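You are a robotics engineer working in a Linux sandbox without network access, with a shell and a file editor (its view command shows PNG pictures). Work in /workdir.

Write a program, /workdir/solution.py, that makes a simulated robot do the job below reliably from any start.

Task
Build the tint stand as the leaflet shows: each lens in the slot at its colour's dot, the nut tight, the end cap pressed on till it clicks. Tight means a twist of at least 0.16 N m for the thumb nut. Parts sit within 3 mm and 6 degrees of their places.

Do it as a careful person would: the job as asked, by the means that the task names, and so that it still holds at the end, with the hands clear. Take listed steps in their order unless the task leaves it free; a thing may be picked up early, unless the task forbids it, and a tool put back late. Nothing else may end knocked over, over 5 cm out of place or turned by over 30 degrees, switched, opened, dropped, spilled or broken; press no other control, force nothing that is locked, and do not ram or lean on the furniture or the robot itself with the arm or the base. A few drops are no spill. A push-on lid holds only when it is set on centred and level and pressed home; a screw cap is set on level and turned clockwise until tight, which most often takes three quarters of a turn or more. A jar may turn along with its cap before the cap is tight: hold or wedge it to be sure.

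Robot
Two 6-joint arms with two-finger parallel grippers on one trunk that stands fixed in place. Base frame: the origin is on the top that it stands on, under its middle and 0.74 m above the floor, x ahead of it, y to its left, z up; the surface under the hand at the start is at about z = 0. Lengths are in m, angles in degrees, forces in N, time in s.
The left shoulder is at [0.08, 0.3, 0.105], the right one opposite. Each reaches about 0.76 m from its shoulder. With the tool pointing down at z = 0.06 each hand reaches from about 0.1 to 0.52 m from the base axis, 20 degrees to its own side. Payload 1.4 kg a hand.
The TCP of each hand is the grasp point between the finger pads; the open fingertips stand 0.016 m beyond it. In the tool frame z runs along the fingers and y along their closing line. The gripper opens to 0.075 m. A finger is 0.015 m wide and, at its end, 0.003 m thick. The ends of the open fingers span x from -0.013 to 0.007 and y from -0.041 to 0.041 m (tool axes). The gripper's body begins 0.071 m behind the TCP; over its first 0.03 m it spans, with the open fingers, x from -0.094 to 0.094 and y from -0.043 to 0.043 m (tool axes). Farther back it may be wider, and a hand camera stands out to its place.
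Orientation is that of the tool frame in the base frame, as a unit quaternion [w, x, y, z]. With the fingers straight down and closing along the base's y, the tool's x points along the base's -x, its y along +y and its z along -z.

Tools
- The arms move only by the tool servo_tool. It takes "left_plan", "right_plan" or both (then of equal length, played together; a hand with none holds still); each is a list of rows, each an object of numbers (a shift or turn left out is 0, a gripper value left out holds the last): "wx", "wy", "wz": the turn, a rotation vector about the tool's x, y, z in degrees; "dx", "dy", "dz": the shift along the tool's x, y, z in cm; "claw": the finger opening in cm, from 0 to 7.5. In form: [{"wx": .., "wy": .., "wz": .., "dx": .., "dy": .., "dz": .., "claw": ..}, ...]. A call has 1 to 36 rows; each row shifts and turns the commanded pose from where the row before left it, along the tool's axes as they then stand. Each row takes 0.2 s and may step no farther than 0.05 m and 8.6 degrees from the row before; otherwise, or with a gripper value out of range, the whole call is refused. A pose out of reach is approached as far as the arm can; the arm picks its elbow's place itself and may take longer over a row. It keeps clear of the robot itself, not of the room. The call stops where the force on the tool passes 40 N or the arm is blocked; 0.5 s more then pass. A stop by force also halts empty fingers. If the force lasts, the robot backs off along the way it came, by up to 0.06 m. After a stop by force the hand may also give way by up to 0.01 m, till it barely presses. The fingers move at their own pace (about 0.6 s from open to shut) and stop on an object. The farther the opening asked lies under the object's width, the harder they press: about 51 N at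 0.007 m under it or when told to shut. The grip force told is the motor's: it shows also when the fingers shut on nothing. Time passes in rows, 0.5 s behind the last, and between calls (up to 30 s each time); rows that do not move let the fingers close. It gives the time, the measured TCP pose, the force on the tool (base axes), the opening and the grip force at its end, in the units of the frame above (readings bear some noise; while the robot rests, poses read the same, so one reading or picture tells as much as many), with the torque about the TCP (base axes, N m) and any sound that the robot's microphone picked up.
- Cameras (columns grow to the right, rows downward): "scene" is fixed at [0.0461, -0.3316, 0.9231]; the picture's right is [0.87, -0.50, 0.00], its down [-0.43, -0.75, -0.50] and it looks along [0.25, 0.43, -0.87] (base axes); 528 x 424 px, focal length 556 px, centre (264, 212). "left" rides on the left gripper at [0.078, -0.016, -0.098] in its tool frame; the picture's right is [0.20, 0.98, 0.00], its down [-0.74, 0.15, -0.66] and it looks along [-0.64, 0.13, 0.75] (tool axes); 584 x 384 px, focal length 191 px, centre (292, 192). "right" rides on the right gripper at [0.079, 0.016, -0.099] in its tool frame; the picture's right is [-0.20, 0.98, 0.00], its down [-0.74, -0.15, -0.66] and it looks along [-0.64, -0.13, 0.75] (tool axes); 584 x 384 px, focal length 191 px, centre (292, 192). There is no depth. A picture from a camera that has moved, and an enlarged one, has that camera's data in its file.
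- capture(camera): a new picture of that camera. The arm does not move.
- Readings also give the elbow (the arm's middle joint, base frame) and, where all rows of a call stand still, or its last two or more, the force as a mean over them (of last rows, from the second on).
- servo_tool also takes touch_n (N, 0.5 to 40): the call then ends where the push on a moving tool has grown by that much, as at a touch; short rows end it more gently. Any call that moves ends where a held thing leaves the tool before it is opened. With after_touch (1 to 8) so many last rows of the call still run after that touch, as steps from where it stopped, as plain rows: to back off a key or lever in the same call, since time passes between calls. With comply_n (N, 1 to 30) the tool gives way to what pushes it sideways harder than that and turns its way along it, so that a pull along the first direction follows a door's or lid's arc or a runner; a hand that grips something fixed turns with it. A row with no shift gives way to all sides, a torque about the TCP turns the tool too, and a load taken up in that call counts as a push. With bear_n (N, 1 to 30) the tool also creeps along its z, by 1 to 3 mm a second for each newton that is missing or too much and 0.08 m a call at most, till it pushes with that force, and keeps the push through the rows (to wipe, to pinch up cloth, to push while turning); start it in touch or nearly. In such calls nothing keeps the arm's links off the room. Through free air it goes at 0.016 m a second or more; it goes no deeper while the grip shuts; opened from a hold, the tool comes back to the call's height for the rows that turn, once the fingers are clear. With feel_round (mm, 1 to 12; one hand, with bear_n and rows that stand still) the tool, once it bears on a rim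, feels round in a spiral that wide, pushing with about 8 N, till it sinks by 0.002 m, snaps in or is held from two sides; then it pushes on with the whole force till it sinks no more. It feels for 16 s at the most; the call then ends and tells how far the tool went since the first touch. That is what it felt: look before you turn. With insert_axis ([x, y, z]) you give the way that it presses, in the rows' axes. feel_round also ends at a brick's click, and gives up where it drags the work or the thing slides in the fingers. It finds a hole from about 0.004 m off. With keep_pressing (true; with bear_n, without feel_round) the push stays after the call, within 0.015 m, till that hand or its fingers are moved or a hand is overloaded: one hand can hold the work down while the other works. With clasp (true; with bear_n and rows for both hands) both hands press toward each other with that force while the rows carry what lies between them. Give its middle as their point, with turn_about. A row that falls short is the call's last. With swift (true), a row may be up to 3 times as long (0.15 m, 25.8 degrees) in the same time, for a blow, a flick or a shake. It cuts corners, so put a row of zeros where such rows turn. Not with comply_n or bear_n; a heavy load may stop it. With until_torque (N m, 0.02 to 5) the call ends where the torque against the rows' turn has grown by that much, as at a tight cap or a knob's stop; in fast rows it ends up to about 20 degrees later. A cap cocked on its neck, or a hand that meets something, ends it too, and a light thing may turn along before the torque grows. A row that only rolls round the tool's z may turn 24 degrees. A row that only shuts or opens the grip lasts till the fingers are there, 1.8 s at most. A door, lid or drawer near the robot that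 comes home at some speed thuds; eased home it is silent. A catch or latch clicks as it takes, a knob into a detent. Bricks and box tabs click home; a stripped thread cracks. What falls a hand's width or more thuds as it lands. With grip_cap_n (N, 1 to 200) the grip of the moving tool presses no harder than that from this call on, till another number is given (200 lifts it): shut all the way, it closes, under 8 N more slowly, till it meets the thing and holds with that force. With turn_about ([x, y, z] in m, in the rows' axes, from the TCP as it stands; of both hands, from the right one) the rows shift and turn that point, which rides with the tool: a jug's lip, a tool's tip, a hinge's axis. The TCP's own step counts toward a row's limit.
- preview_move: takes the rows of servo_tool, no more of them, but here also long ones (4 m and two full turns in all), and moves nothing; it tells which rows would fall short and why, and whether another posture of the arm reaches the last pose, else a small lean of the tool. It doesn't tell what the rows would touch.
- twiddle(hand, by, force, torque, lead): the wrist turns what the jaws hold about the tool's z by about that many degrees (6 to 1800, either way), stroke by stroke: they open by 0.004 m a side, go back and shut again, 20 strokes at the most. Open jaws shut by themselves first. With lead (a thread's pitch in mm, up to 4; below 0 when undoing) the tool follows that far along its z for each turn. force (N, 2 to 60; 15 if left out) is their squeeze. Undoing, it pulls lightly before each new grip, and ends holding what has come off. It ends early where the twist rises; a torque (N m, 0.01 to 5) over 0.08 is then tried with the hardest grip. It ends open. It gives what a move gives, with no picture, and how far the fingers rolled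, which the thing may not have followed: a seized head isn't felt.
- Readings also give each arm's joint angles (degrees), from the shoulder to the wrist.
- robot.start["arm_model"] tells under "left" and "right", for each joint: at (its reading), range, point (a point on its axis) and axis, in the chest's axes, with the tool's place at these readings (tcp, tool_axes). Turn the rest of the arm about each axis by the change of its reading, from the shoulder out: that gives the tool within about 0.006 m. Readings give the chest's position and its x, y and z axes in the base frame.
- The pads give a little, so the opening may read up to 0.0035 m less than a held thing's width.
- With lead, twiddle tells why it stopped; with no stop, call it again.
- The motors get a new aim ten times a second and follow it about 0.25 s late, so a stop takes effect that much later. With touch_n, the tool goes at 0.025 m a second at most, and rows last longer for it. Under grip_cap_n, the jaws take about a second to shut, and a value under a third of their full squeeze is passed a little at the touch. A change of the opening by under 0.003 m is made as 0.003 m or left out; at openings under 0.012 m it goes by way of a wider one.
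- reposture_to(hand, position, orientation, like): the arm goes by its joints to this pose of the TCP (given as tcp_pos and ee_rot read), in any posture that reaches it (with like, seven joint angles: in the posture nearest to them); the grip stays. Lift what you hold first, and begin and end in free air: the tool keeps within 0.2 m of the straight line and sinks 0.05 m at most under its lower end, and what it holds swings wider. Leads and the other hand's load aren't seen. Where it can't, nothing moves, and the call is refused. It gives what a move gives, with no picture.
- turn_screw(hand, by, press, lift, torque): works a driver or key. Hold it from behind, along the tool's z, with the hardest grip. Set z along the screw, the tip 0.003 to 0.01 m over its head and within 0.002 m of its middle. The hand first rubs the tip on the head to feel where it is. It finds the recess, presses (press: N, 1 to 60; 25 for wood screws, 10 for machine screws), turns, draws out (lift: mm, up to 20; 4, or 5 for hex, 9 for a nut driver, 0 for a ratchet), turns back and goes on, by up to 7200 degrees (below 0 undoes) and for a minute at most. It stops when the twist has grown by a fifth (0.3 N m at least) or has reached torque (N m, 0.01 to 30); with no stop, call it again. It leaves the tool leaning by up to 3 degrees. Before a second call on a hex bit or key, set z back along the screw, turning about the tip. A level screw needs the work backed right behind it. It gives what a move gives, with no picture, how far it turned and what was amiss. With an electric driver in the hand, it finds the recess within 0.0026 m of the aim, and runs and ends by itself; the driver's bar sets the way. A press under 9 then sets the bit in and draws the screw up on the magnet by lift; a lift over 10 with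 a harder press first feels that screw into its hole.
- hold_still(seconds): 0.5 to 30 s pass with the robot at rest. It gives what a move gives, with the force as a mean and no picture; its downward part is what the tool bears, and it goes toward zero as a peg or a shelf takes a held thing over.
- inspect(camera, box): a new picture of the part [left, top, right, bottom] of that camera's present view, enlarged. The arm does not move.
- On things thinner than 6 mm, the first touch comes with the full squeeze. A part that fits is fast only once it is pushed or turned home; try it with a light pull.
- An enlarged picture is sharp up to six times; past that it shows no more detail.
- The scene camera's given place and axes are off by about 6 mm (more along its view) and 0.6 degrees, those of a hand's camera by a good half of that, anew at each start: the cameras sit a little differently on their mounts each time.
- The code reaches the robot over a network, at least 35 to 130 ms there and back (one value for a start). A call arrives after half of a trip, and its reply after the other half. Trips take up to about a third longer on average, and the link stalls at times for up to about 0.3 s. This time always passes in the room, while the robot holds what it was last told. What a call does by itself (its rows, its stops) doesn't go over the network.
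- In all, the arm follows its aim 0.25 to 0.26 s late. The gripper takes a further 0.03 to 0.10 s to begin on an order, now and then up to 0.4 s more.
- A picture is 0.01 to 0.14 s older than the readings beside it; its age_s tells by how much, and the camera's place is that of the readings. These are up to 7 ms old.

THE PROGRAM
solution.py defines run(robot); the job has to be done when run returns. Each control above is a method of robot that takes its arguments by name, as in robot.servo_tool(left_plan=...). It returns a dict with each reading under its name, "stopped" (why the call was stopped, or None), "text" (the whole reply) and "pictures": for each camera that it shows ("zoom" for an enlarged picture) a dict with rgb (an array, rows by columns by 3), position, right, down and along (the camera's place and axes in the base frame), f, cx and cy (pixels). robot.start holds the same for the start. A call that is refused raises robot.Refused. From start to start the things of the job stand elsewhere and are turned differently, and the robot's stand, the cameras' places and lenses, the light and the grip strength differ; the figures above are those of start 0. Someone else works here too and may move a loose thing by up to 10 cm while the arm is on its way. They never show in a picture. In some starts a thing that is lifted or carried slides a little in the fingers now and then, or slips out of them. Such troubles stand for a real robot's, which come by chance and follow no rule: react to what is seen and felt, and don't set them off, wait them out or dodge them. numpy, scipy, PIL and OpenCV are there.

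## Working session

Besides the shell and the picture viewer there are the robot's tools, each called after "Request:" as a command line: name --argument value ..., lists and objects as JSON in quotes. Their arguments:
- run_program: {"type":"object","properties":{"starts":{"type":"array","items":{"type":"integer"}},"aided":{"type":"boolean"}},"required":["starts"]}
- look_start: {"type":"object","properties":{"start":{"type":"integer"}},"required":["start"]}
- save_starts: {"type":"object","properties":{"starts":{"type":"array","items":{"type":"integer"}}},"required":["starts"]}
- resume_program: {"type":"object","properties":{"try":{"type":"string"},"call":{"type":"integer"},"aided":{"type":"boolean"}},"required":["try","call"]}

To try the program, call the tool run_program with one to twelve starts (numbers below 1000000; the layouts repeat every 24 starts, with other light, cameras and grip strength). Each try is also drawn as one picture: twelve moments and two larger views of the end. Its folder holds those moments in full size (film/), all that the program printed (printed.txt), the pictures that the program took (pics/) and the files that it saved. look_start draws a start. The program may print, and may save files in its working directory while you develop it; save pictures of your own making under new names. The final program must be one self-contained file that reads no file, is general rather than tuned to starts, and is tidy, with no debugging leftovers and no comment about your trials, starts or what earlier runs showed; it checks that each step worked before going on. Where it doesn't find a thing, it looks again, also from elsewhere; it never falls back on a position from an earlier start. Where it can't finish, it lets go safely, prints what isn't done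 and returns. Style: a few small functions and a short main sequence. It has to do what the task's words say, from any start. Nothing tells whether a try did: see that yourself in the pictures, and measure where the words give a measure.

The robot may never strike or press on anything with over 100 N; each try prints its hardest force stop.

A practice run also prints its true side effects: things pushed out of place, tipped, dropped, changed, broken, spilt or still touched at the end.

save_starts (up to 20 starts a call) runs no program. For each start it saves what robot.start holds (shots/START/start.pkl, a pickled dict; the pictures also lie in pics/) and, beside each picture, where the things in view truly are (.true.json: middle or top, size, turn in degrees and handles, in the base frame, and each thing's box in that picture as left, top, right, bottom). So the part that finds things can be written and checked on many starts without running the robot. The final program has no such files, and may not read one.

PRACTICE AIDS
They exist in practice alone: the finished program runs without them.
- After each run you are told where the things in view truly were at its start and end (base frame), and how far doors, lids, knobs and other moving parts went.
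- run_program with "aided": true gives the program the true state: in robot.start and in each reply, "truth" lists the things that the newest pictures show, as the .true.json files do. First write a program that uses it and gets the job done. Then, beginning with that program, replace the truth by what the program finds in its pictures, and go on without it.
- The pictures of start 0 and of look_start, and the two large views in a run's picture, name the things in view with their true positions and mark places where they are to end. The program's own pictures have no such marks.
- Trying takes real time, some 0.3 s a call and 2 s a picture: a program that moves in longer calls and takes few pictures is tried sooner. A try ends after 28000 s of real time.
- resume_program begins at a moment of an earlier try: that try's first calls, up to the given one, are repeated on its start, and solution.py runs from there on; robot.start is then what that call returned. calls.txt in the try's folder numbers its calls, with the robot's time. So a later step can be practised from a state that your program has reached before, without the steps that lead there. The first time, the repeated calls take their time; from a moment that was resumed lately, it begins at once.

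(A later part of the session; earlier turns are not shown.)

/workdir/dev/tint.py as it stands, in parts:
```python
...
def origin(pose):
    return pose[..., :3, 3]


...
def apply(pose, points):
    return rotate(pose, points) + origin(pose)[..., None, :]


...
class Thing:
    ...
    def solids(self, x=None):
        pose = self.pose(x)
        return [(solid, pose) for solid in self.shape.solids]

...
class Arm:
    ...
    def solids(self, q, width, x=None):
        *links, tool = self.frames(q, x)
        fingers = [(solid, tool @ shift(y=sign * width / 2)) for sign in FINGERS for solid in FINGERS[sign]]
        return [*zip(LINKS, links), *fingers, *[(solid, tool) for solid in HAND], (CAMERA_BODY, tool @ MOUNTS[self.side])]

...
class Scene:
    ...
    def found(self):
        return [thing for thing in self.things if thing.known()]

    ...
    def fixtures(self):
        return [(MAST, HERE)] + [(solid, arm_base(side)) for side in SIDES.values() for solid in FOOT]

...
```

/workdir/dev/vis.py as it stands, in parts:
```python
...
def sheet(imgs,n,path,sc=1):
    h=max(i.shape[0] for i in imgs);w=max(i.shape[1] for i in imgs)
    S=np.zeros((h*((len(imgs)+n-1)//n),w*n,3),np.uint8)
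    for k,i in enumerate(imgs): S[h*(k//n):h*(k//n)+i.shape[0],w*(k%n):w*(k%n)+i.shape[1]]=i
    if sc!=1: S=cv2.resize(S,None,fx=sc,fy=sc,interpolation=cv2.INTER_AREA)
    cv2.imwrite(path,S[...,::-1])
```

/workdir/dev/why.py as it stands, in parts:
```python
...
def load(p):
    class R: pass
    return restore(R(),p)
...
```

```bash
cd /workdir && for s in 0 2 3 4 6 7 8 9; do echo "=== $s"; grep -E 'stack|!!|square|stand at|station|flat lead' runs/050_start$s/log.txt | cut -c1-260; done
```

```text
=== 0
[61 104s] station [ 0.245 -0.005] 0.03316452903661038 ['collar', 'spacer']
[142 239s] flat lead 15.660530957322166
[142 239s] stand at [ 0.2479 -0.0078  0.    ] 25.874235313185423
[185 308s] flat lead 11.611388660418378
[185 308s] stand at [ 0.2449 -0.0037  0.    ] 97.9789865917857
[227 372s] flat lead 24.919645983111355
[227 372s] stand at [ 0.2458 -0.0074  0.    ] 92.21106720363098
[227 372s]    stack [('spindle base', [0.257, -0.004, 0.1], -177.0, 0), ('large tier', [0.157, 0.471, 0.015], 115.0, 0), ('small tier', [0.119, 0.084, 0.015], 65.0, 0)]
[257 418s]    stack [('spindle base', [0.257, -0.004, 0.1], -177.0, 0), ('large tier', [0.157, 0.471, 0.015], 115.0, 0), ('small tier', [0.119, 0.084, 0.015], 65.0, 0)]
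[276 460s] !! trouble no pose to move the large tier
[334 559s]    stack [('spindle base', [0.257, -0.004, 0.1], -177.0, 0), ('large tier', [0.257, -0.004, 0.043], -177.0, 0), ('small tier', [0.119, 0.084, 0.015], 65.0, 0)]
[368 614s] square 0.5502889597200585 [('spind', -177.0), ('large', -177.0)] [1]
[402 669s] square 0.2734403328178775 [('spind', -177.0), ('large', -177.0)] [0, 0]
[511 834s] !! trouble the green lens does not go into its slot
[523 858s] !! trouble no free way for the left arm
[613 1003s] !! trouble the green lens does not go into its slot
[708 1163s] !! trouble the green lens does not go into its slot
[720 1186s] !! trouble no free way for the left arm
=== 2
[89 155s] station [0.24 0.  ] 0.0666570822554372 ['collar', 'nut']
[171 313s] flat lead 22.53497086926354
[171 313s] stand at [0.2407 0.002  0.    ] -53.457090209827705
[214 382s] flat lead 14.28615668929421
[214 382s] stand at [ 0.2413 -0.0013  0.    ] -89.5582809334762
[214 382s]    stack [('spindle base', [0.245, -0.004, 0.1], 1.0, 0), ('large tier', [0.283, 0.43, 0.015], 94.0, 0), ('small tier', [0.43, 0.147, 0.015], -129.0, 0)]
[249 439s]    stack [('spindle base', [0.245, -0.004, 0.1], 1.0, 0), ('large tier', [0.283, 0.43, 0.015], 94.0, 0), ('small tier', [0.43, 0.147, 0.015], -129.0, 0)]
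[277 490s]    stack [('spindle base', [0.245, -0.004, 0.1], 1.0, 0), ('large tier', [0.245, -0.004, 0.043], 1.0, 0), ('small tier', [0.43, 0.147, 0.015], -129.0, 0)]
[301 534s] square -0.5593530939804816 [('spind', 1.0), ('large', 2.0)] [0]
[354 631s] square 4.636661188430017 [('spind', 1.0), ('large', -3.0)] [0, 1]
[357 633s] square 1.034147921327258 [('spind', 1.0), ('large', 1.0)] [0, 1]
[396 705s] square 7.111710096025625 [('spind', 1.0), ('large', -6.0)] [1, 0, 0]
[399 707s] square 1.8441527831862625 [('spind', 1.0), ('large', 0.0)] [1, 0, 0]
[438 773s] square 7.647460997824588 [('spind', 1.0), ('large', -6.0)] [0, 1, 1, 1]
[441 776s] square 2.4533427168954067 [('spind', 1.0), ('large', -1.0)] [1, 1, 1, 1]
[444 778s] square 0.09181496882314934 [('spind', 1.0), ('large', 1.0)] [1, 1, 1, 1]
[539 939s] !! trouble the pink lens does not go into its slot
[632 1094s] !! trouble the pink lens does not go into its slot
[660 1153s] square -8.232846967111971 [('spind', 2.0), ('large', 9.0)] [0, 0, 0, 0, 1]
[663 1155s] square -3.004103228803889 [('spind', 2.0), ('large', 4.0)] [0, 0, 0, 0, 0]
[666 1157s] square -0.1668109632022625 [('spind', 2.0), ('large', 1.0)] [0, 0, 0, 0, 0]
[695 1211s] square -0.9292040735138758 [('spind', 2.0), ('large', 2.0)] [1, 1, 1, 1, 1, 0]
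[724 1254s] square -0.7711426549001996 [('spind', 2.0), ('large', 2.0)] [0, 0, 0, 0, 0, 0, 0]
[751 1295s] square -1.096024333379955 [('spind', 2.0), ('large', 2.0)] [0, 1, 1, 1, 1, 1, 1, 1]
[787 1354s]    stack [('spindle base', [0.245, -0.004, 0.1], 2.0, 0), ('large tier', [0.245, -0.004, 0.043], 2.0, 0), ('small tier', [0.43, 0.147, 0.015], -129.0, 0)]
[838 1452s]    stack [('spindle base', [0.245, -0.004, 0.1], 2.0, 0), ('large tier', [0.245, -0.004, 0.043], 2.0, 0), ('small tier', [0.245, -0.004, 0.101], 1.0, 0)]
[874 1512s] square -4.072380818069052 [('spind', 2.0), ('large', 4.0), ('small', 5.0)] [0, 0, 0, 0, 0, 0, 0, 1, 0]
[877 1515s] square -2.0492317414395584 [('spind', 2.0), ('large', 3.0), ('small', 3.0)] [0, 0, 0, 0, 0, 0, 0, 1, 0]
[880 1517s] square -0.357214216951025 [('spind', 2.0), ('large', 3.0), ('small', 2.0)] [0, 0, 0, 0, 0, 0, 0, 1, 0]
[914 1568s] square -1.080469480387125 [('spind', 2.0), ('large', 4.0), ('small', 2.0)] [0, 0, 0, 0, 0, 0, 1, 0, 0]
[942 1609s] square -1.1120887375371633 [('spind', 2.0), ('large', 4.0), ('small', 2.0)] [0, 0, 0, 0, 0, 0, 0, 0, 1, 0, 1]
[985 1678s] square 2.362417656106969 [('spind', 2.0), ('large', 3.0), ('small', -2.0)] [0, 0, 0, 0, 3, 5, 0, 1, 0, 0, 0]
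[988 1680s] square 1.126815413103036 [('spind', 2.0), ('large', 3.0), ('small', 0.0)] [0, 0, 0, 0, 3, 5, 0, 1, 0, 0, 0]
[1023 1744s]    stack [('spindle base', [0.245, -0.004, 0.1], 2.0, 0), ('large tier', [0.245, -0.004, 0.043], 3.0, 0), ('small tier', [0.245, -0.004, 0.101], 0.0, 0)]
[1054 1796s]    stack [('spindle base', [0.245, -0.004, 0.1], 2.0, 0), ('large tier', [0.245, -0.004, 0.043], 3.0, 0), ('small tier', [0.245, -0.004, 0.101], 0.0, 0)]
[1062 1810s] !! Trouble in pick the left arm was stopped: stopped in row 7 (left hand): the held thing left the tool; the commanded pose is now the measured one
[1062 1810s] !! trouble the left arm was stopped: stopped in row 7 (left hand): the held thing left the tool; the commanded pose is now the measured one
[1231 2291s]    stack [('spindle base', [0.245, -0.004, 0.1], 1.0, 0), ('large tier', [0.245, -0.004, 0.043], 2.0, 0), ('small tier', [0.245, -0.004, 0.101], -1.0, 0)]
[1264 2355s]    stack [('spindle base', [0.245, -0.004, 0.1], 1.0, 0), ('large tier', [0.245, -0.004, 0.043], 2.0, 0), ('small tier', [0.245, -0.004, 0.101], -1.0, 0)]
=== 3
[74 111s] station [0.24 0.  ] 0.09035186242002347 ['spacer']
[139 219s] flat lead 11.916947407407491
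[139 219s] stand at [ 0.2428 -0.0042  0.    ] -92.6226159273277
[139 219s]    stack [('spindle base', [0.252, -0.011, 0.1], -4.0, 0), ('large tier', [0.259, 0.164, 0.015], -15.0, 0), ('small tier', [0.184, -0.31, 0.015], 13.0, 0)]
[180 292s]    stack [('spindle base', [0.252, -0.01, 0.1], -4.0, 0), ('large tier', [0.259, 0.164, 0.015], -15.0, 0), ('small tier', [0.184, -0.31, 0.015], 13.0, 0)]
[213 347s]    stack [('spindle base', [0.252, -0.01, 0.1], -4.0, 0), ('large tier', [0.252, -0.011, 0.043], -3.0, 0), ('small tier', [0.184, -0.31, 0.015], 13.0, 0)]
[239 395s] square -0.7974907260697791 [('spind', -4.0), ('large', -2.0)] [1]
[269 446s] square 0.11587496413824805 [('spind', -4.0), ('large', -3.0)] [0, 5]
[301 500s] square 0.23397779947323188 [('spind', -4.0), ('large', -3.0)] [0, 0, 5]
[331 551s] square -0.1349219622769833 [('spind', -4.0), ('large', -2.0)] [0, 0, 0, 5]
[365 609s] square -1.2377021858368153 [('spind', -4.0), ('large', -2.0)] [0, 0, 0, 5, 1]
[409 689s] square 4.887522404963029 [('spind', -4.0), ('large', -7.0)] [2, 0, 0, 4, 1, 0]
[412 691s] square 1.955412728983223 [('spind', -4.0), ('large', -5.0)] [3, 0, 0, 4, 1, 0]
[629 1028s] !! trouble the orange lens does not go into its slot
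[865 1410s] !! trouble the orange lens does not go into its slot
[1102 1793s] !! trouble the orange lens does not go into its slot
[1339 2183s] !! trouble the orange lens does not go into its slot
[1350 2204s] !! trouble no pose to seat the orange lens
=== 4
[76 113s] station [0.24 0.  ] 0.03288824724995659 []
[98 147s] flat lead 22.19786482088263
[98 147s] stand at [ 0.2573 -0.0236 -0.0001] -111.9999630799591
[139 212s] flat lead 11.557023735314019
[139 212s] stand at [ 0.2435 -0.0014  0.    ] -92.34136060358017
[139 212s]    stack [('spindle base', [0.239, -0.005, 0.1], -4.0, 0), ('large tier', [0.234, 0.218, 0.015], -138.0, 0), ('small tier', [0.198, -0.206, 0.015], -34.0, 0)]
[169 266s]    stack [('spindle base', [0.239, -0.005, 0.1], -4.0, 0), ('large tier', [0.234, 0.218, 0.015], -138.0, 0), ('small tier', [0.198, -0.206, 0.015], -34.0, 0)]
[220 365s]    stack [('spindle base', [0.239, -0.005, 0.1], -4.0, 0), ('large tier', [0.239, -0.005, 0.043], -4.0, 0), ('small tier', [0.198, -0.206, 0.015], -34.0, 0)]
[247 414s] square -0.8983138057409599 [('spind', -4.0), ('large', -3.0)] [1]
[296 495s] square 6.893808314981207 [('spind', -4.0), ('large', -11.0)] [1, 0]
[299 498s] square 0.8008365369780261 [('spind', -4.0), ('large', -4.0)] [1, 0]
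[332 552s] square 1.0609802480525898 [('spind', -4.0), ('large', -5.0)] [1, 0, 0]
[362 594s] square 0.3766282422146344 [('spind', -4.0), ('large', -4.0)] [1, 0, 0, 0]
[452 741s] square -6.964247041511811 [('spind', -4.0), ('large', 3.0)] [0, 0, 0, 0, 1]
[455 744s] square -3.0196216125701723 [('spind', -4.0), ('large', -1.0)] [0, 0, 0, 0, 1]
[458 746s] square 0.13312590156362958 [('spind', -4.0), ('large', -4.0)] [0, 0, 0, 0, 1]
[489 801s] square 0.35184381897381245 [('spind', -4.0), ('large', -4.0)] [0, 0, 0, 0, 0, 0]
[519 848s] square 0.09150047546192487 [('spind', -4.0), ('large', -4.0)] [0, 0, 0, 0, 0, 4, 0]
[550 899s] square -0.9374646550907764 [('spind', -4.0), ('large', -3.0)] [0, 4, 0, 0, 0, 0, 4, 0]
[586 958s]    stack [('spindle base', [0.239, -0.005, 0.1], -4.0, 0), ('large tier', [0.239, -0.005, 0.043], -3.0, 0), ('small tier', [0.198, -0.206, 0.015], -34.0, 0)]
[617 1011s]    stack [('spindle base', [0.239, -0.005, 0.1], -4.0, 0), ('large tier', [0.239, -0.005, 0.043], -3.0, 0), ('small tier', [0.239, -0.005, 0.101], -4.0, 0)]
[646 1052s] square -4.176366260700484 [('spind', -4.0), ('large', -1.0), ('small', 1.0)] [0, 4, 0, 0, 0, 0, 5, 0, 1]
[649 1054s] square -1.895901151134893 [('spind', -4.0), ('large', -1.0), ('small', -1.0)] [0, 4, 0, 0, 0, 0, 5, 0, 1]
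[678 1096s] square -2.5502293630321677 [('spind', -4.0), ('large', -1.0), ('small', -1.0)] [0, 4, 0, 0, 0, 0, 5, 0, 1, 1]
[681 1098s] square -1.9385152114379416 [('spind', -4.0), ('large', -1.0), ('small', -2.0)] [0, 4, 0, 0, 0, 0, 5, 0, 1, 1]
[709 1140s] square -0.8912429433066205 [('spind', -4.0), ('large', -1.0), ('small', -2.0)] [0, 5, 0, 0, 0, 0, 5, 0, 1, 0, 1]
[738 1184s] square -3.1313302939552305 [('spind', -4.0), ('large', -1.0), ('small', 0.0)] [0, 5, 0, 2, 0, 0, 5, 0, 1, 0, 5, 0]
[741 1186s] square -0.09163491974189955 [('spind', -4.0), ('large', -2.0), ('small', -3.0)] [0, 5, 0, 2, 0, 0, 5, 0, 0, 1, 4, 1]
[746 1196s] !! Trouble in carry_to no pose to move the spacer
[746 1196s] !! trouble no pose to move the spacer
[756 1210s] !! Trouble in carry_to no pose to move the spacer
[756 1210s] !! trouble no pose to move the spacer
[766 1224s] !! Trouble in carry_to no pose to move the spacer
[766 1224s] !! trouble no pose to move the spacer
[776 1238s] !! Trouble in carry_to no pose to move the spacer
[776 1238s] !! trouble no pose to move the spacer
[786 1252s] !! Trouble in carry_to no pose to move the spacer
[786 1252s] !! trouble no pose to move the spacer
=== 6
[96 133s] station [ 0.225 -0.015] 0.03569478001458842 []
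[138 198s] flat lead 19.555293143369454
[138 198s] stand at [ 0.2317 -0.0106  0.    ] 175.53791971855117
[138 198s]    stack [('spindle base', [0.229, -0.012, 0.1], -92.0, 0), ('large tier', [0.226, 0.14, 0.015], 67.0, 0), ('small tier', [0.179, -0.222, 0.015], 14.0, 0)]
[138 198s] !! Trouble in carry_to no pose to move the collar
[138 198s] !! trouble no pose to move the collar
[148 211s] !! Trouble in carry_to no pose to move the collar
[148 211s] !! trouble no pose to move the collar
[158 224s] !! Trouble in carry_to no pose to move the collar
[158 224s] !! trouble no pose to move the collar
[168 237s] !! Trouble in carry_to no pose to move the collar
[168 237s] !! trouble no pose to move the collar
[178 250s] !! Trouble in carry_to no pose to move the collar
[178 250s] !! trouble no pose to move the collar
=== 7
[73 108s] station [0.23 0.01] 0.0620685741520513 []
[115 173s] flat lead 24.199679325106366
[115 173s] stand at [0.2319 0.0067 0.0001] -73.06715329882837
[156 236s] flat lead 27.003972213129686
[156 236s] stand at [0.2329 0.0064 0.0001] -82.71535544824368
[197 298s] flat lead 19.66156205199934
[197 298s] stand at [0.2303 0.0079 0.0001] -98.56391997465636
[240 364s] flat lead 27.305562728211896
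[240 364s] stand at [0.2332 0.013  0.0001] -92.38798798509225
[240 364s]    stack [('spindle base', [0.244, 0.014, 0.1], -2.0, 0), ('large tier', [0.264, 0.174, 0.015], 86.0, 0), ('small tier', [0.285, -0.171, 0.015], -102.0, 0)]
[265 405s]    stack [('spindle base', [0.244, 0.014, 0.1], -2.0, 0), ('large tier', [0.264, 0.174, 0.015], 86.0, 0), ('small tier', [0.285, -0.171, 0.015], -102.0, 0)]
[299 463s]    stack [('spindle base', [0.244, 0.014, 0.1], -2.0, 0), ('large tier', [0.245, 0.014, 0.043], -2.0, 0), ('small tier', [0.285, -0.171, 0.015], -102.0, 0)]
[323 506s] square 0.2631314742909881 [('spind', -2.0), ('large', -2.0)] [1]
[359 569s] square 0.3820866441544236 [('spind', -2.0), ('large', -3.0)] [1, 2]
[389 623s] square 1.9333990844503421 [('spind', -2.0), ('large', -4.0)] [1, 4, 0]
[416 659s] square 1.2931231809928538 [('spind', -2.0), ('large', -3.0)] [1, 0, 4, 0]
[515 814s] square -7.831945376946666 [('spind', -2.0), ('large', 6.0)] [0, 0, 5, 0, 0]
[518 816s] square -1.9412440293008872 [('spind', -2.0), ('large', 0.0)] [0, 0, 5, 0, 1]
[554 870s] square 5.680955589224739 [('spind', -2.0), ('large', -8.0)] [3, 0, 5, 0, 1, 0]
[557 872s] square 1.6735239611691588 [('spind', -2.0), ('large', -4.0)] [3, 0, 5, 0, 1, 0]
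[583 909s] square 1.590867767048498 [('spind', -2.0), ('large', -4.0)] [0, 0, 5, 0, 0, 0, 0]
[619 962s] square -0.31027107373289353 [('spind', -2.0), ('large', -2.0)] [0, 1, 1, 4, 1, 1, 2, 2]
[653 1017s]    stack [('spindle base', [0.245, 0.014, 0.1], -2.0, 0), ('large tier', [0.245, 0.014, 0.043], -2.0, 0), ('small tier', [0.285, -0.171, 0.015], -102.0, 0)]
[689 1084s]    stack [('spindle base', [0.245, 0.014, 0.1], -2.0, 0), ('large tier', [0.245, 0.014, 0.043], -2.0, 0), ('small tier', [0.245, 0.014, 0.101], -1.0, 0)]
[723 1131s] square -0.5452100039795975 [('spind', -2.0), ('large', -1.0), ('small', -1.0)] [0, 1, 0, 0, 5, 0, 0, 0, 0]
[755 1186s] square 0.2810229655411867 [('spind', -2.0), ('large', -1.0), ('small', -2.0)] [0, 0, 0, 0, 5, 0, 0, 0, 1, 0]
[782 1224s] square -0.7625656736278835 [('spind', -2.0), ('large', -1.0), ('small', -1.0)] [0, 1, 0, 0, 5, 0, 0, 0, 1, 0, 0]
[812 1268s] square -1.6887190216172483 [('spind', -2.0), ('large', -1.0), ('small', 0.0)] [0, 0, 0, 0, 5, 0, 0, 0, 1, 0, 0]
[848 1328s]    stack [('spindle base', [0.245, 0.014, 0.1], -2.0, 0), ('large tier', [0.245, 0.014, 0.043], -1.0, 0), ('small tier', [0.245, 0.013, 0.101], 0.0, 0)]
[882 1380s]    stack [('spindle base', [0.245, 0.014, 0.1], -2.0, 0), ('large tier', [0.245, 0.014, 0.043], -1.0, 0), ('small tier', [0.245, 0.013, 0.101], 0.0, 0)]
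[882 1380s] !! Trouble in carry_to no pose to move the nut
[882 1380s] !! trouble no pose to move the nut
[892 1394s] !! Trouble in carry_to no pose to move the nut
[892 1394s] !! trouble no pose to move the nut
[902 1408s] !! Trouble in carry_to no pose to move the nut
[902 1408s] !! trouble no pose to move the nut
[912 1421s] !! Trouble in carry_to no pose to move the nut
[912 1421s] !! trouble no pose to move the nut
[922 1435s] !! Trouble in carry_to no pose to move the nut
[922 1435s] !! trouble no pose to move the nut
=== 8
[63 108s] station [0.24  0.015] 0.06518825866843839 ['small tier']
[121 204s] flat lead 16.304542019000095
[121 204s] stand at [0.2421 0.0139 0.0001] 110.24822040556143
[163 272s] flat lead 27.802281388668533
[163 272s] stand at [0.2421 0.0144 0.    ] 93.31999164559348
[163 272s]    stack [('spindle base', [0.243, 0.015, 0.1], -174.0, 0), ('large tier', [0.159, 0.534, 0.015], 165.0, 0), ('small tier', [0.339, -0.205, 0.015], 49.0, 0)]
[196 325s]    stack [('spindle base', [0.243, 0.015, 0.1], -174.0, 0), ('large tier', [0.159, 0.534, 0.015], 165.0, 0), ('small tier', [0.339, -0.205, 0.015], 49.0, 0)]
[215 366s] !! trouble no pose to move the large tier
[273 470s]    stack [('spindle base', [0.243, 0.015, 0.1], -174.0, 0), ('large tier', [0.243, 0.015, 0.043], -175.0, 0), ('small tier', [0.339, -0.205, 0.015], 49.0, 0)]
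[297 514s] square 1.5408051920600354 [('spind', -174.0), ('large', -176.0)] [0]
[330 567s] square -0.07095281778649201 [('spind', -174.0), ('large', -175.0)] [1, 6]
[393 681s] square -5.448517183420425 [('spind', -174.0), ('large', -169.0)] [1, 0, 0]
[396 683s] square -3.913685963106115 [('spind', -174.0), ('large', -171.0)] [1, 1, 1]
[399 685s] square -0.4613906747840289 [('spind', -174.0), ('large', -174.0)] [1, 1, 1]
[431 736s] square -1.1315294290870617 [('spind', -174.0), ('large', -174.0)] [1, 0, 0, 0]
[460 785s] square -1.0893376423788792 [('spind', -174.0), ('large', -174.0)] [0, 0, 3, 0, 0]
[489 826s] square -1.0878275119223848 [('spind', -174.0), ('large', -174.0)] [3, 0, 3, 0, 1, 0]
[516 875s] square -1.1956461707720274 [('spind', -174.0), ('large', -174.0)] [0, 3, 0, 3, 0, 3, 0]
[521 884s] !! trouble no pose to move the red lens
[531 898s] !! trouble no pose to move the red lens
[541 912s] !! trouble no pose to move the red lens
[551 926s] !! trouble no pose to move the red lens
[561 940s] !! trouble no pose to move the red lens
=== 9
[74 111s] station [ 0.23 -0.02] 0.026932872799975083 ['small tier']
[137 222s] flat lead 28.361089857950255
[137 222s] stand at [ 0.2338 -0.0181  0.0001] 148.46632309178838
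[180 292s] flat lead 28.021241289064648
[180 292s] stand at [ 0.2312 -0.0199  0.    ] 92.70830454432041
[180 292s]    stack [('spindle base', [0.224, -0.02, 0.1], -178.0, 0), ('large tier', [0.252, 0.135, 0.015], -68.0, 0), ('small tier', [0.259, -0.3, 0.015], -142.0, 0)]
[180 292s] !! Trouble in carry_to no pose to move the collar
[180 292s] !! trouble no pose to move the collar
[190 305s] !! Trouble in carry_to no pose to move the collar
[190 305s] !! trouble no pose to move the collar
[200 318s] !! Trouble in carry_to no pose to move the collar
[200 318s] !! trouble no pose to move the collar
[210 331s] !! Trouble in carry_to no pose to move the collar
[210 331s] !! trouble no pose to move the collar
[220 344s] !! Trouble in carry_to no pose to move the collar
[220 344s] !! trouble no pose to move the collar
```

```bash
cd /workdir && cat dev/why.py; ls dev; ls shots | head -30
```

```text
import sys; sys.path.insert(0,'/workdir/dev')
from harness import *
def load(p):
    class R: pass
    return restore(R(),p)
if __name__=='__main__':
  import glob
  for s in (1,2,3,4,5):
    for p in sorted(glob.glob('/workdir/runs/049_start%d/ck_*.pkl'%s),key=lambda p:int(p.split('_')[-1][:-4])):
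        scene=load(p)
        if len(scene.done)==3: break
    st=scene.all('small tier')[0]; scene.belief.put(st,scene.stand,shift(z=.086),np.zeros(6))
    out=[]
    for lens in scene.all('lens'):
        tier=next(t for t in scene.all(*DOTS) if lens.colour in DOTS[t.kind]); slots=free_slots(scene,lens,tier)
        best=[]
        for sl in (slots,) if len(slots)==2 else (slots[:2],slots[2:]):
            sc=np.array([[rate_grasps(scene,arm,lens,grasps(lens.shape,np.array([0,180]),l))+rate_slots(scene,arm,lens,tier,sl,grasps(lens.shape,0,l)).max() for l in LEANS] for arm in scene.arms])
            best.append('%.1f/%d'%(sc.max(),np.isfinite(sc).sum()))
        out.append(lens.colour+' '+','.join(best))
    print(s,out)
__pycache__
bench.py
build.py
cal1.pkl
cal1.py
cal2.py
collect.py
dims.py
dims2.py
ed.py
exp.py
exp2.py
full.py
gen1.py
harness.py
kin.py
meas.py
meas2.py
meas3.py
mot.py
poses1.pkl
refine.py
sv.py
t1.py
t2.py
tint.py
truth12.py
vis.py
why.py
why2.py
0
1
10
11
2
3
4
5
6
7
8
9
```

```bash
cd /workdir && cat > dev/why3.py <<'EOF'
import sys,glob; sys.path.insert(0,'/workdir/dev')
from why import *
def last(d): return sorted(glob.glob('/workdir/runs/%s/ck_*.pkl'%d),key=lambda p:int(p.split('_')[-1][:-4]))
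def topview(scene,path):
    im=np.full((800,1500,3),255,np.uint8)
    P=lambda p:(np.c_[750-p[:,1]*1000,760-p[:,0]*1000]).astype(np.int32)
    for t in scene.found():
        for s,pose in t.solids():
            c=apply(pose,s.corners); cv2.polylines(im,[cv2.convexHull(P(c))],True,(0,0,0),1)
        if t.kind!='lens': cv2.putText(im,t.kind,tuple(P(origin(t.pose())[None])[0].tolist()),0,.5,(0,0,255),1)
    for s,pose in scene.fixtures():
        c=apply(pose,s.corners); cv2.polylines(im,[cv2.convexHull(P(c))],True,(255,0,0),1)
    cv2.putText(im,path,(10,30),0,.8,(0,0,0),2)
    return im
if __name__=='__main__':
    import vis
    ims=[]
    for s in (0,4,6,7,8,9):
        p=last('050_start%d'%s)[0]; scene=load(p); ims.append(topview(scene,p[14:]))
        print(s,[(t.kind,origin(t.pose())[:2].round(3).tolist()) for t in scene.things if t.kind!='lens'])
    vis.sheet(ims,2,'/workdir/tmp.png',.62)
EOF
python3 dev/why3.py
```

```text
0 [('large tier', [0.149, 0.47]), ('small tier', [0.107, 0.082]), ('rack', [0.449, -0.138]), ('rack', [0.413, 0.38]), ('stand', [0.246, -0.007]), ('leaflet', [0.529, 0.098]), ('collar', [0.399, 0.08]), ('spacer', [0.243, -0.179]), ('spacer', [0.139, -0.136]), ('drum', [0.462, 0.155]), ('nut', [0.339, -0.181]), ('cap', [0.305, -0.282])]
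4 [('large tier', [0.232, 0.222]), ('small tier', [0.208, -0.204]), ('rack', [0.447, 0.215]), ('rack', [0.472, -0.273]), ('stand', [0.244, -0.001]), ('leaflet', [0.538, -0.023]), ('collar', [0.222, -0.374]), ('spacer', [0.377, -0.163]), ('spacer', [0.552, -0.282]), ('drum', [0.478, 0.033]), ('nut', [0.377, -0.235]), ('cap', [0.336, -0.401])]
6 [('large tier', [0.229, 0.141]), ('small tier', [0.179, -0.222]), ('rack', [0.351, -0.26]), ('rack', [0.408, 0.233]), ('stand', [0.232, -0.011]), ('leaflet', [0.472, -0.1]), ('collar', [0.126, -0.403]), ('spacer', [0.182, -0.487]), ('spacer', [0.269, -0.377]), ('drum', [0.363, -0.039]), ('nut', [0.198, -0.321]), ('cap', [0.358, -0.406])]
7 [('large tier', [0.253, 0.174]), ('small tier', [0.272, -0.172]), ('rack', [0.442, 0.248]), ('rack', [0.419, -0.321]), ('stand', [0.233, 0.013]), ('leaflet', [0.515, 0.002]), ('collar', [0.425, -0.13]), ('spacer', [0.204, -0.29]), ('spacer', [0.284, -0.451]), ('drum', [0.357, -0.048]), ('nut', [0.153, -0.299]), ('cap', [0.235, -0.331])]
8 [('large tier', [0.169, 0.537]), ('small tier', [0.329, -0.21]), ('rack', [0.488, -0.025]), ('rack', [0.392, 0.522]), ('stand', [0.242, 0.014]), ('leaflet', [0.533, 0.329]), ('collar', [0.448, 0.253]), ('spacer', [0.482, 0.123]), ('spacer', [0.344, -0.074]), ('drum', [0.466, 0.649]), ('nut', [0.375, 0.001]), ('cap', [0.234, -0.11])]
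9 [('large tier', [0.258, 0.135]), ('small tier', [0.261, -0.3]), ('rack', [0.423, 0.22]), ('rack', [0.416, -0.384]), ('stand', [0.231, -0.02]), ('leaflet', [0.538, -0.132]), ('collar', [0.613, -0.399]), ('spacer', [0.354, -0.053]), ('spacer', [0.284, -0.18]), ('drum', [0.447, 0.094]), ('nut', [0.331, -0.418]), ('cap', [0.217, -0.483])]
```

View /workdir/tmp.png

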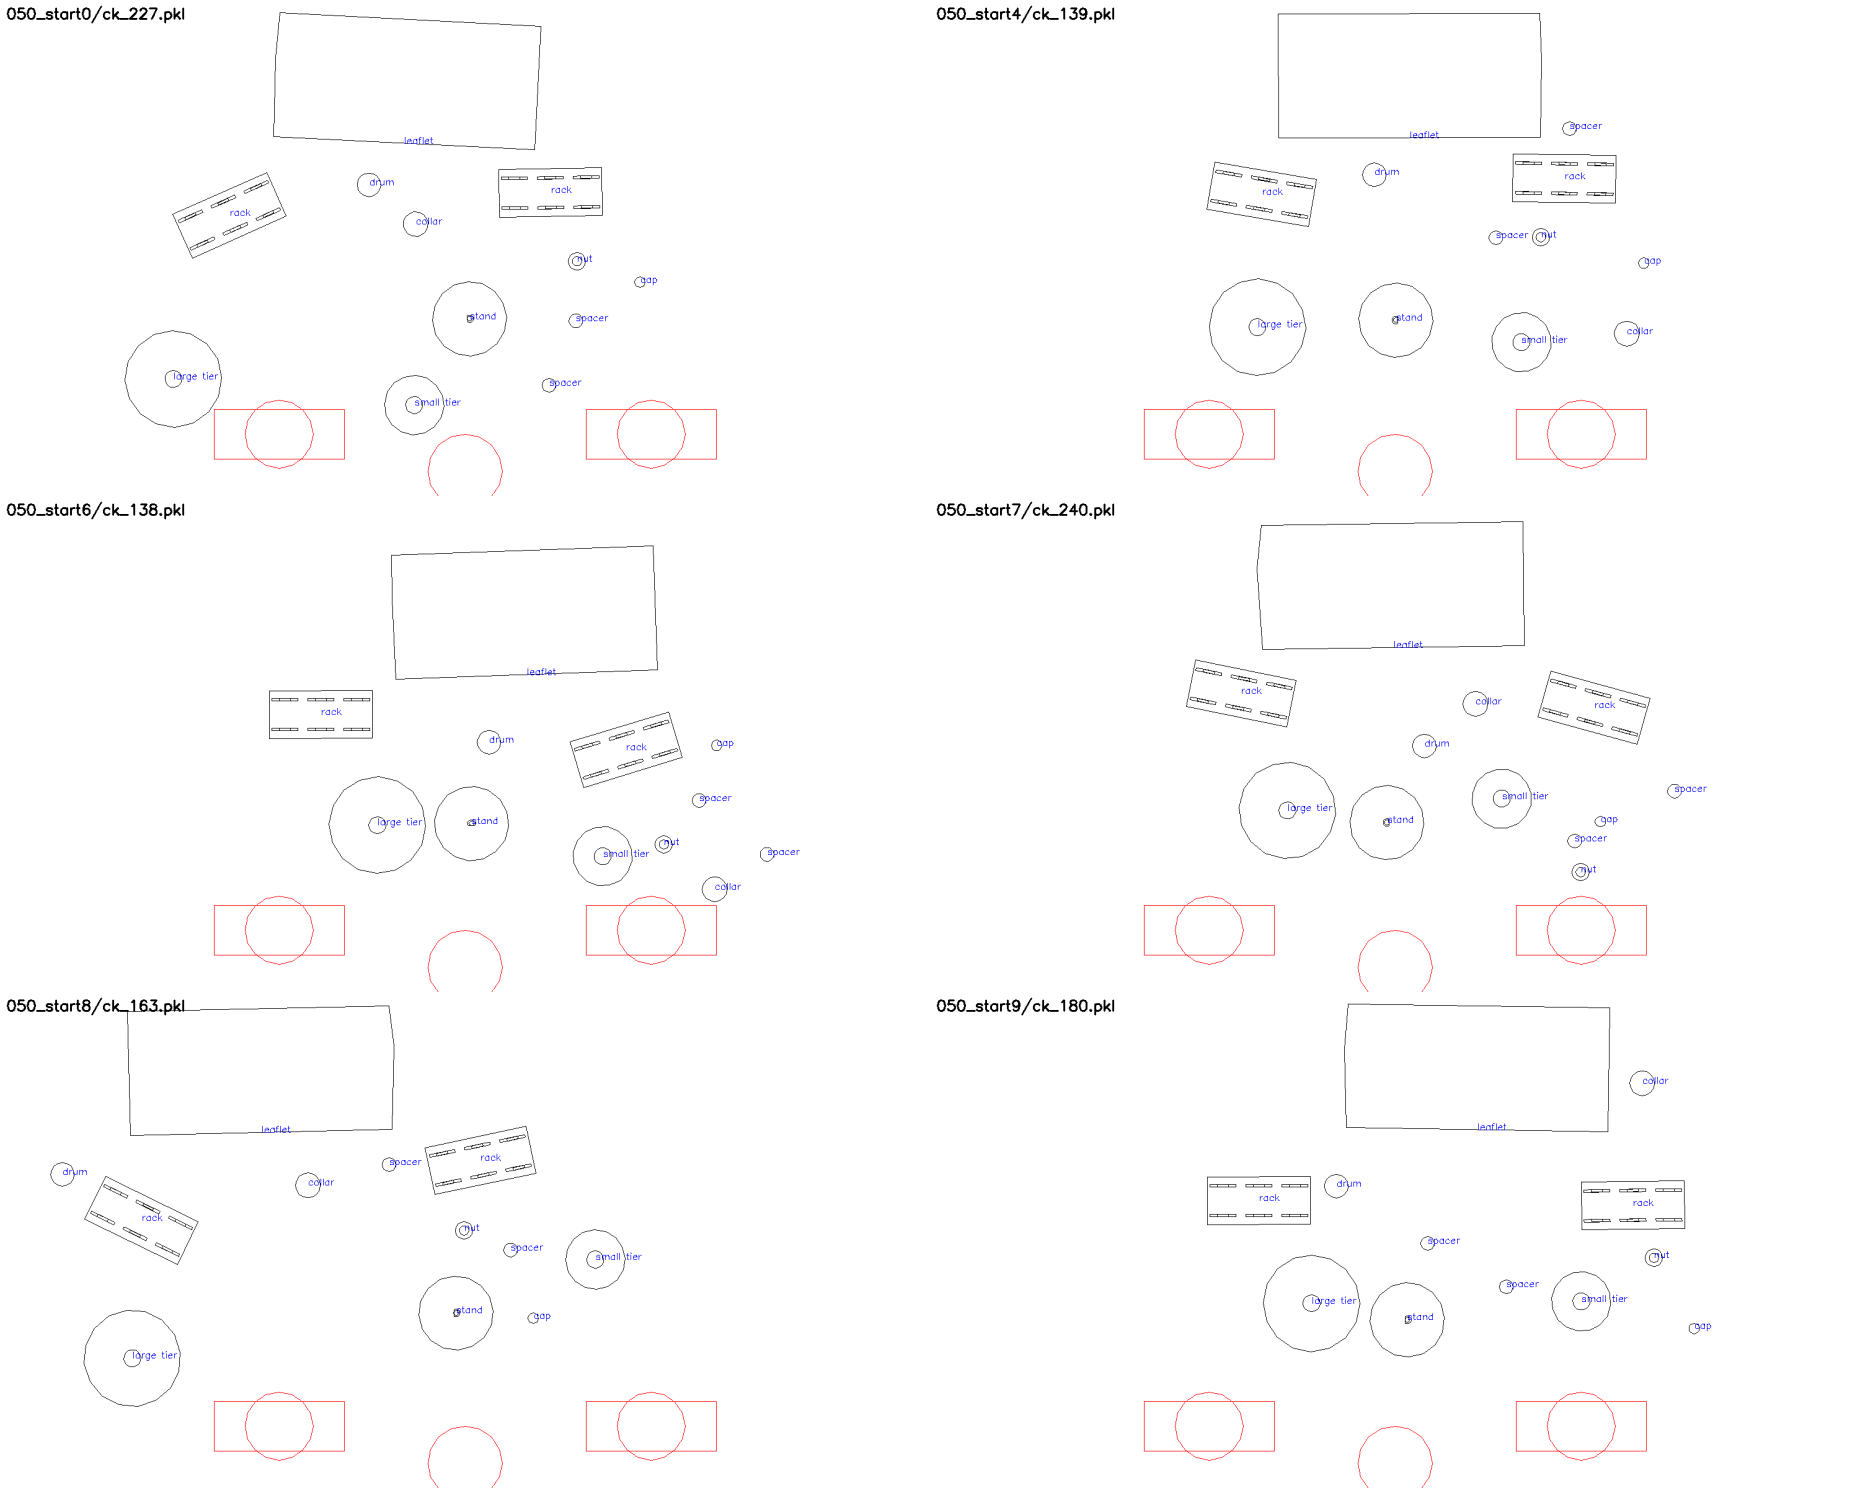

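```bash
cd /workdir && awk -F'[][ ]' '$2>=402 && $2<=470' runs/050_start0/log.txt | cut -c1-230 | head -90
```

```text
[402 669s]   fit right large tier 0.86 moved [-0.  -0.   0.1 -0.1  0.1  0. ] err [-15.3  -4.8   0.2] dyaw -1 tilt 0 z [0.028, 0.058]
[402 669s]   fit right teal lens 0.86 moved [ 0. -0. -0. -0. -0. -0.] err [-15.7  -5.1   1.9] dyaw -91 tilt 0 z [0.033, 0.083]
[402 669s] PECK [ 0.2689 -0.3189 -2.717 ] [-0.7234 -0.1079  2.163   0.5434  0.5249 -0.3264] [True, True] [0.8, -1.0, 1.9]
[402 669s] square 0.2734403328178775 [('spind', -177.0), ('large', -177.0)] [0, 0]
[405 673s]   fit left large tier 0.95 moved [-0.  0. -0.  0. -0. -0.] err [-15.3  -4.9   0.2] dyaw -1 tilt 0 z [0.028, 0.058]
[405 673s]   fit left teal lens 0.97 moved [ 0.  -0.1  0.1  0.3  0.1 -0.1] err [-16.3  -5.1   0.8] dyaw -91 tilt 0 z [0.032, 0.083]
[406 673s]   fit right large tier 0.97 moved [ 0.  0.  0. -0. -0. -0.] err [-15.3  -4.9   0.2] dyaw -1 tilt 0 z [0.028, 0.058]
[406 673s]   fit right teal lens 0.9 moved [ 0.   0.1  0.  -0.2  0.1  0.1] err [-16.2  -4.9   0.8] dyaw -91 tilt 0 z [0.032, 0.083]
[406 673s] park right
[407 677s] SEATED True [ 0.0413 -0.0252  0.0417  0.1213  0.1511 -0.0057] [('spind', -177.0), ('large', -177.0)] [0, 0]
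[407 677s] CHECKPOINT 407 DONE teal lens real 544 cpu 40
[407 677s] lens scores [[[-6.8, -6.4], [-5.6, -5.5], [-inf, -7.7], [-inf, -inf]], [[-inf, -inf], [-inf, -inf], [-inf, -inf], [-inf, -inf]]]
[407 677s] pick left green lens
[410 682s]   fit left rack 0.88 moved [ 0.2  0.  -0.   0.   0.  -0. ] 
[411 682s]   fit left green lens 0.94 moved [-0.   0.1 -0.   0.2 -0.1  0.1] err [-8.7 -4.7  0.2] dyaw 89 tilt 0 z [0.006, 0.057]
[413 684s]   fit left rack 0.73 moved [-0.  0.  0.  0. -0. -0.] 
[414 684s]   fit left green lens 0.75 moved [ 0.1 -0.   0.   0.1  0.2  0.1] err [-8.7 -4.9  0.2] dyaw 89 tilt 0 z [0.006, 0.057]
[418 690s]   fit left green lens 0.77 moved [0.2 0.  0.  0.3 0.9 0.4] err [-8.4 -6.1  0.8] dyaw 89 tilt 1 z [0.032, 0.083]
[421 699s]   fit left large tier 0.92 moved [-0.  -0.1  0.  -0.1  0.   0.2] err [-15.3  -5.    0.3] dyaw -1 tilt 0 z [0.028, 0.058]
[421 699s]   fit left green lens 0.79 moved [ 0.  -0.  -0.1 -0.1  0.5  0.1] err [-14.6  -4.3   0.8] dyaw 90 tilt 7 z [0.058, 0.113]
[422 699s]   fit right large tier 0.94 moved [-0.3  0.  -0.1  0.  -0.1 -0.1] err [-15.2  -5.3   0.2] dyaw -1 tilt 0 z [0.028, 0.058]
[422 699s]   fit right green lens 0.66 moved [ 0.2  0.   0.   0.1 -0.6 -0.2] err [-14.7  -4.6   0.7] dyaw 89 tilt 7 z [0.058, 0.113]
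[422 699s]   fit right green lens 0.74 moved [ 0.1  0.1 -0.1  0.1 -1.1 -0.4] err [-14.9  -4.4   0.7] dyaw 89 tilt 7 z [0.058, 0.113]
[422 699s]   fit right green lens 0.76 moved [-0.1  0.5 -0.7  0.1 -1.3 -0.5] err [-14.8  -3.8   0.1] dyaw 89 tilt 7 z [0.058, 0.113]
[422 699s] line up [-0.6  2.2 12.7 -0.7 -0.9 -0.7]
[424 702s]   fit left large tier 0.93 moved [-0.  0. -0. -0.  0. -0.] err [-15.3  -5.3   0.2] dyaw -1 tilt 0 z [0.028, 0.058]
[424 702s]   fit left green lens 0.78 moved [ 0.1 -0.   0.1  0.   0.2  0.2] err [-15.7  -4.6   0.8] dyaw 89 tilt 8 z [0.045, 0.101]
[425 702s]   fit right large tier 0.93 moved [-0.  0.  0.  0. -0.  0.] err [-15.3  -5.4   0.2] dyaw -1 tilt 0 z [0.028, 0.058]
[425 702s]   fit right green lens 0.77 moved [ 0.1  0.1 -0.  -0.  -0.1  0. ] err [-15.5  -4.7   0.7] dyaw 89 tilt 8 z [0.045, 0.1]
[425 702s] line up [-0.5  0.5 -0.2  0.2  0.3  0.3]
[431 714s]   fit left large tier 0.99 moved [ 0.  -0.  -0.1 -0.4 -0.4  0.6] err [-15.3  -5.4   0.1] dyaw -1 tilt 2 z [0.025, 0.062]
[431 714s]   fit left green lens 0.82 moved [ 0.  -0.   0.  -0.   0.   0.1] err [-15.   -4.8   1.2] dyaw 89 tilt 0 z [0.04, 0.091]
[432 714s]   fit right large tier 0.93 moved [-0.  -0.1  0.  -0.5 -0.7  0.5] err [-15.4  -5.6   0.2] dyaw -1 tilt 2 z [0.025, 0.062]
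[432 714s]   fit right green lens 0.68 moved [ 0.   0.1 -0.  -0.  -0.  -0. ] err [-14.9  -5.2   0.6] dyaw 89 tilt 0 z [0.04, 0.091]
[432 714s]   fit right green lens 0.68 moved [ 0.   0.1 -0.1  0.2 -0.2 -0. ] err [-15.   -5.2   0.5] dyaw 89 tilt 0 z [0.04, 0.091]
[432 714s]   fit right green lens 0.73 moved [-0.4  0.7 -0.8  0.1 -0.4 -0.1] err [-15.   -4.4  -0.2] dyaw 89 tilt 0 z [0.04, 0.091]
[432 714s] PECK [ 0.8482 -2.508  -6.9923] [-3.1067 -0.388  10.1112 -1.6657 -0.2549 -0.7142] [True, True] [0.0, -1.2, 18.1]
[434 718s]   fit left large tier 0.89 moved [-0.   0.   0.   0.2  0.2  2.7] err [-14.4  -5.6   0.2] dyaw -0 tilt 0 z [0.028, 0.058]
[434 718s]   fit left green lens 0.9 moved [-0.1  0.  -0.1 -0.   0.4  0.1] err [-15.5  -5.3   0.4] dyaw 89 tilt 9 z [0.044, 0.1]
[435 718s]   fit right large tier 0.9 moved [ 0.1  0.1 -0.   0.5  0.4 -0.1] err [-14.4  -5.4   0.2] dyaw -0 tilt 0 z [0.028, 0.058]
[435 718s]   fit right green lens 0.77 moved [ 0.1  0.2  0.1 -0.2 -0.3 -0.2] err [-15.2  -4.8   0.9] dyaw 89 tilt 9 z [0.044, 0.1]
[435 718s] line up [-4.6  2.5 -1.   1.2 -0.  -2.8]
[440 724s]   fit left large tier 0.91 moved [ 0.1 -0.  -0.   0.   0.   0. ] err [-14.4  -5.3   0.2] dyaw -0 tilt 0 z [0.028, 0.058]
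[440 724s]   fit left green lens 0.78 moved [-0. -0. -0. -0.  0.  0.] err [-14.8  -4.5   0.9] dyaw 89 tilt 9 z [0.044, 0.1]
[441 724s]   fit right large tier 0.89 moved [-0.   0.1 -0.   0.1  0.1 -0. ] err [-14.4  -5.3   0.1] dyaw -0 tilt 0 z [0.028, 0.058]
[441 724s]   fit right green lens 0.62 moved [-0.2 -0.1  0.   0.  -0.2 -0. ] err [-15.   -4.5   1. ] dyaw 89 tilt 9 z [0.044, 0.1]
[441 724s]   fit right green lens 0.76 moved [-0.2 -0.1 -0.1 -0.1 -0.5 -0.4] err [-15.1  -4.3   0.9] dyaw 88 tilt 9 z [0.044, 0.1]
[441 724s]   fit right green lens 0.78 moved [-0.5  0.1 -0.5 -0.2 -0.6 -0.5] err [-15.3  -3.9   0.5] dyaw 88 tilt 9 z [0.044, 0.1]
[441 724s] line up [-1.5 -0.2 -0.6  0.1 -0.3 -0.3]
[447 737s]   fit left large tier 0.95 moved [ 0.  -0.  -0.1 -0.5 -0.2 -0.5] err [-15.5  -5.4   0.1] dyaw -1 tilt 2 z [0.025, 0.061]
[447 737s]   fit left green lens 0.78 moved [0.3 0.1 0.1 0.1 0.1 0.3] err [-14.8  -5.2   0.7] dyaw 89 tilt 0 z [0.04, 0.091]
[448 737s]   fit right large tier 0.91 moved [-0.  -0.1  0.  -0.3 -0.3  0. ] err [-15.5  -5.5   0.1] dyaw -1 tilt 2 z [0.025, 0.061]
[448 737s]   fit right green lens 0.69 moved [ 0.2  0.1 -0.2  0.   0.  -0.1] err [-15.1  -5.2   0.6] dyaw 89 tilt 0 z [0.04, 0.091]
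[448 737s]   fit right green lens 0.71 moved [ 0.1  0.1 -0.1  0.3 -0.1 -0.2] err [-15.2  -5.2   0.7] dyaw 89 tilt 0 z [0.04, 0.091]
[448 737s]   fit right green lens 0.76 moved [-0.1  0.7 -0.7  0.2 -0.3 -0.3] err [-15.1  -4.6   0.1] dyaw 89 tilt 0 z [0.04, 0.091]
[448 737s] PECK [ 0.9352 -2.6011 -7.6148] [-2.068   0.1718 10.173  -1.1315  0.446   0.9381] [True, True] [-0.3, -1.4, 17.4]
[450 740s]   fit left large tier 0.92 moved [-0.   0.   0.   0.2  0.1  2.2] err [-15.5  -5.4   0.1] dyaw -1 tilt 0 z [0.028, 0.058]
[450 740s]   fit left green lens 0.78 moved [-0.1  0.1 -0.1  0.1  0.4  0.2] err [-15.2  -4.7   0.2] dyaw 89 tilt 9 z [0.045, 0.101]
[451 740s]   fit right large tier 0.91 moved [ 0.1  0.  -0.   0.4  0.2  0.1] err [-15.4  -5.3   0.1] dyaw -0 tilt 0 z [0.028, 0.058]
[451 740s]   fit right green lens 0.76 moved [ 0.   0.1  0.2 -0.1 -0.4 -0.2] err [-15.   -4.4   0.7] dyaw 89 tilt 9 z [0.045, 0.101]
[451 740s] line up [-1.1  0.9  0.5  1.2 -0.5 -1.9]
[457 753s]   fit left large tier 0.94 moved [ 0.  -0.  -0.1 -0.4 -0.2 -0.5] err [-15.5  -5.3   0. ] dyaw -1 tilt 2 z [0.025, 0.061]
[457 753s]   fit left green lens 0.76 moved [ 0.  0. -0. -0.  0.  0.] err [-15.2  -5.    0.9] dyaw 90 tilt 1 z [0.04, 0.091]
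[458 753s]   fit right large tier 0.91 moved [-0.1 -0.1 -0.1 -0.3 -0.1 -0.1] err [-15.4  -5.4  -0.1] dyaw -1 tilt 2 z [0.025, 0.061]
[458 753s]   fit right green lens 0.68 moved [ 0.1  0.1 -0.1  0.   0.  -0.1] err [-15.2  -5.1   0.5] dyaw 89 tilt 1 z [0.04, 0.091]
[458 753s]   fit right green lens 0.73 moved [ 0.   0.1 -0.1  0.2  0.  -0.1] err [-15.3  -5.1   0.5] dyaw 89 tilt 1 z [0.04, 0.091]
[458 753s]   fit right green lens 0.75 moved [-0.2  0.6 -0.6  0.2 -0.  -0.1] err [-15.2  -4.5  -0. ] dyaw 89 tilt 1 z [0.04, 0.091]
[458 753s] PECK [ 2.6287 -3.6779 -7.6151] [-4.1816  0.2886 10.1438 -1.002   0.8213  0.4002] [True, True] [-0.4, 0.6, 19.5]
[460 756s]   fit left large tier 0.91 moved [-0.   0.   0.   0.2  0.1  3. ] err [-14.4  -5.4  -0. ] dyaw -1 tilt 0 z [0.028, 0.058]
[460 756s]   fit left green lens 0.82 moved [-0.2 -0.  -0.2 -0.   0.3  0.1] err [-15.8  -4.6   0.3] dyaw 89 tilt 9 z [0.046, 0.101]
[461 756s]   fit right large tier 0.91 moved [ 0.1  0.2 -0.   0.5  0.2  0.3] err [-14.4  -5.3  -0.1] dyaw -1 tilt 0 z [0.028, 0.058]
[461 756s]   fit right green lens 0.77 moved [ 0.2  0.2  0.  -0.2 -0.2 -0.2] err [-15.1  -4.5   0.8] dyaw 89 tilt 9 z [0.046, 0.101]
[461 756s] line up [-3.4  1.   0.4  1.1 -0.3 -3.2]
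[464 764s]   fit left large tier 0.92 moved [ 0.  -0.  -0.1 -0.4 -0.1 -1.6] err [-15.5  -5.3  -0.1] dyaw -0 tilt 1 z [0.026, 0.06]
[464 764s]   fit left green lens 0.81 moved [ 0. -0.  0. -0.  0.  0.] err [-14.6  -4.6   0.5] dyaw 89 tilt 1 z [0.04, 0.091]
[465 764s]   fit right large tier 0.92 moved [-0.1 -0.1 -0.1 -0.1  0.  -0.2] err [-15.4  -5.4  -0.2] dyaw -0 tilt 1 z [0.026, 0.06]
[465 764s]   fit right green lens 0.7 moved [-0.   0.1  0.1  0.  -0.  -0.1] err [-14.7  -4.6   0.4] dyaw 89 tilt 1 z [0.04, 0.091]
[465 764s] PECK [ 2.4688 -2.8101 -7.7822] [-2.2287 -0.1334 10.0096 -0.6809  0.8052  1.5992] [True, True] [0.7, 0.1, 18.9]
[467 767s]   fit left large tier 0.9 moved [-0.   0.   0.   0.2  0.1  1.2] err [-15.3  -5.4  -0.2] dyaw -1 tilt 0 z [0.028, 0.058]
[467 767s]   fit left green lens 0.77 moved [-0.1 -0.  -0.1 -0.1  0.2  0.2] err [-15.5  -5.   -0. ] dyaw 89 tilt 9 z [0.046, 0.101]
[468 767s]   fit right large tier 0.91 moved [ 0.   0.  -0.   0.4  0.1  0.2] err [-15.3  -5.3  -0.2] dyaw -1 tilt 0 z [0.028, 0.058]
[468 767s]   fit right green lens 0.77 moved [-0.1  0.2  0.4 -0.1 -0.2 -0.3] err [-15.1  -4.7   0.7] dyaw 89 tilt 9 z [0.046, 0.101]
[468 767s] line up [-0.1  0.2  0.8  1.  -0.6 -0.9]
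```

```bash
cd /workdir && for d in runs/049_start[1-5] runs/050_start[0-9]; do echo "$d: $(awk '/\] seat_lens/{if(n)printf "%s:%s:%d ",c,a,n; n=0; c=$4} /\] pick/{a=substr($4,1,1)} /PECK/{n++} END{printf "%s:%s:%d",c,a,n}' $d/log.txt)"; done; grep -h 'seat_lens' runs/050_start2/log.txt | head -3
```

```text
runs/049_start1: :r:18
runs/049_start2: :l:20
runs/049_start3: :l:1
runs/049_start4: :r:13
runs/049_start5: :r:17
runs/050_start0: :l:27
runs/050_start2: :r:34
runs/050_start3: :l:39
runs/050_start4: :r:21
runs/050_start6: :r:0
runs/050_start7: :r:22
runs/050_start8: :l:10
runs/050_start9: :l:0
```

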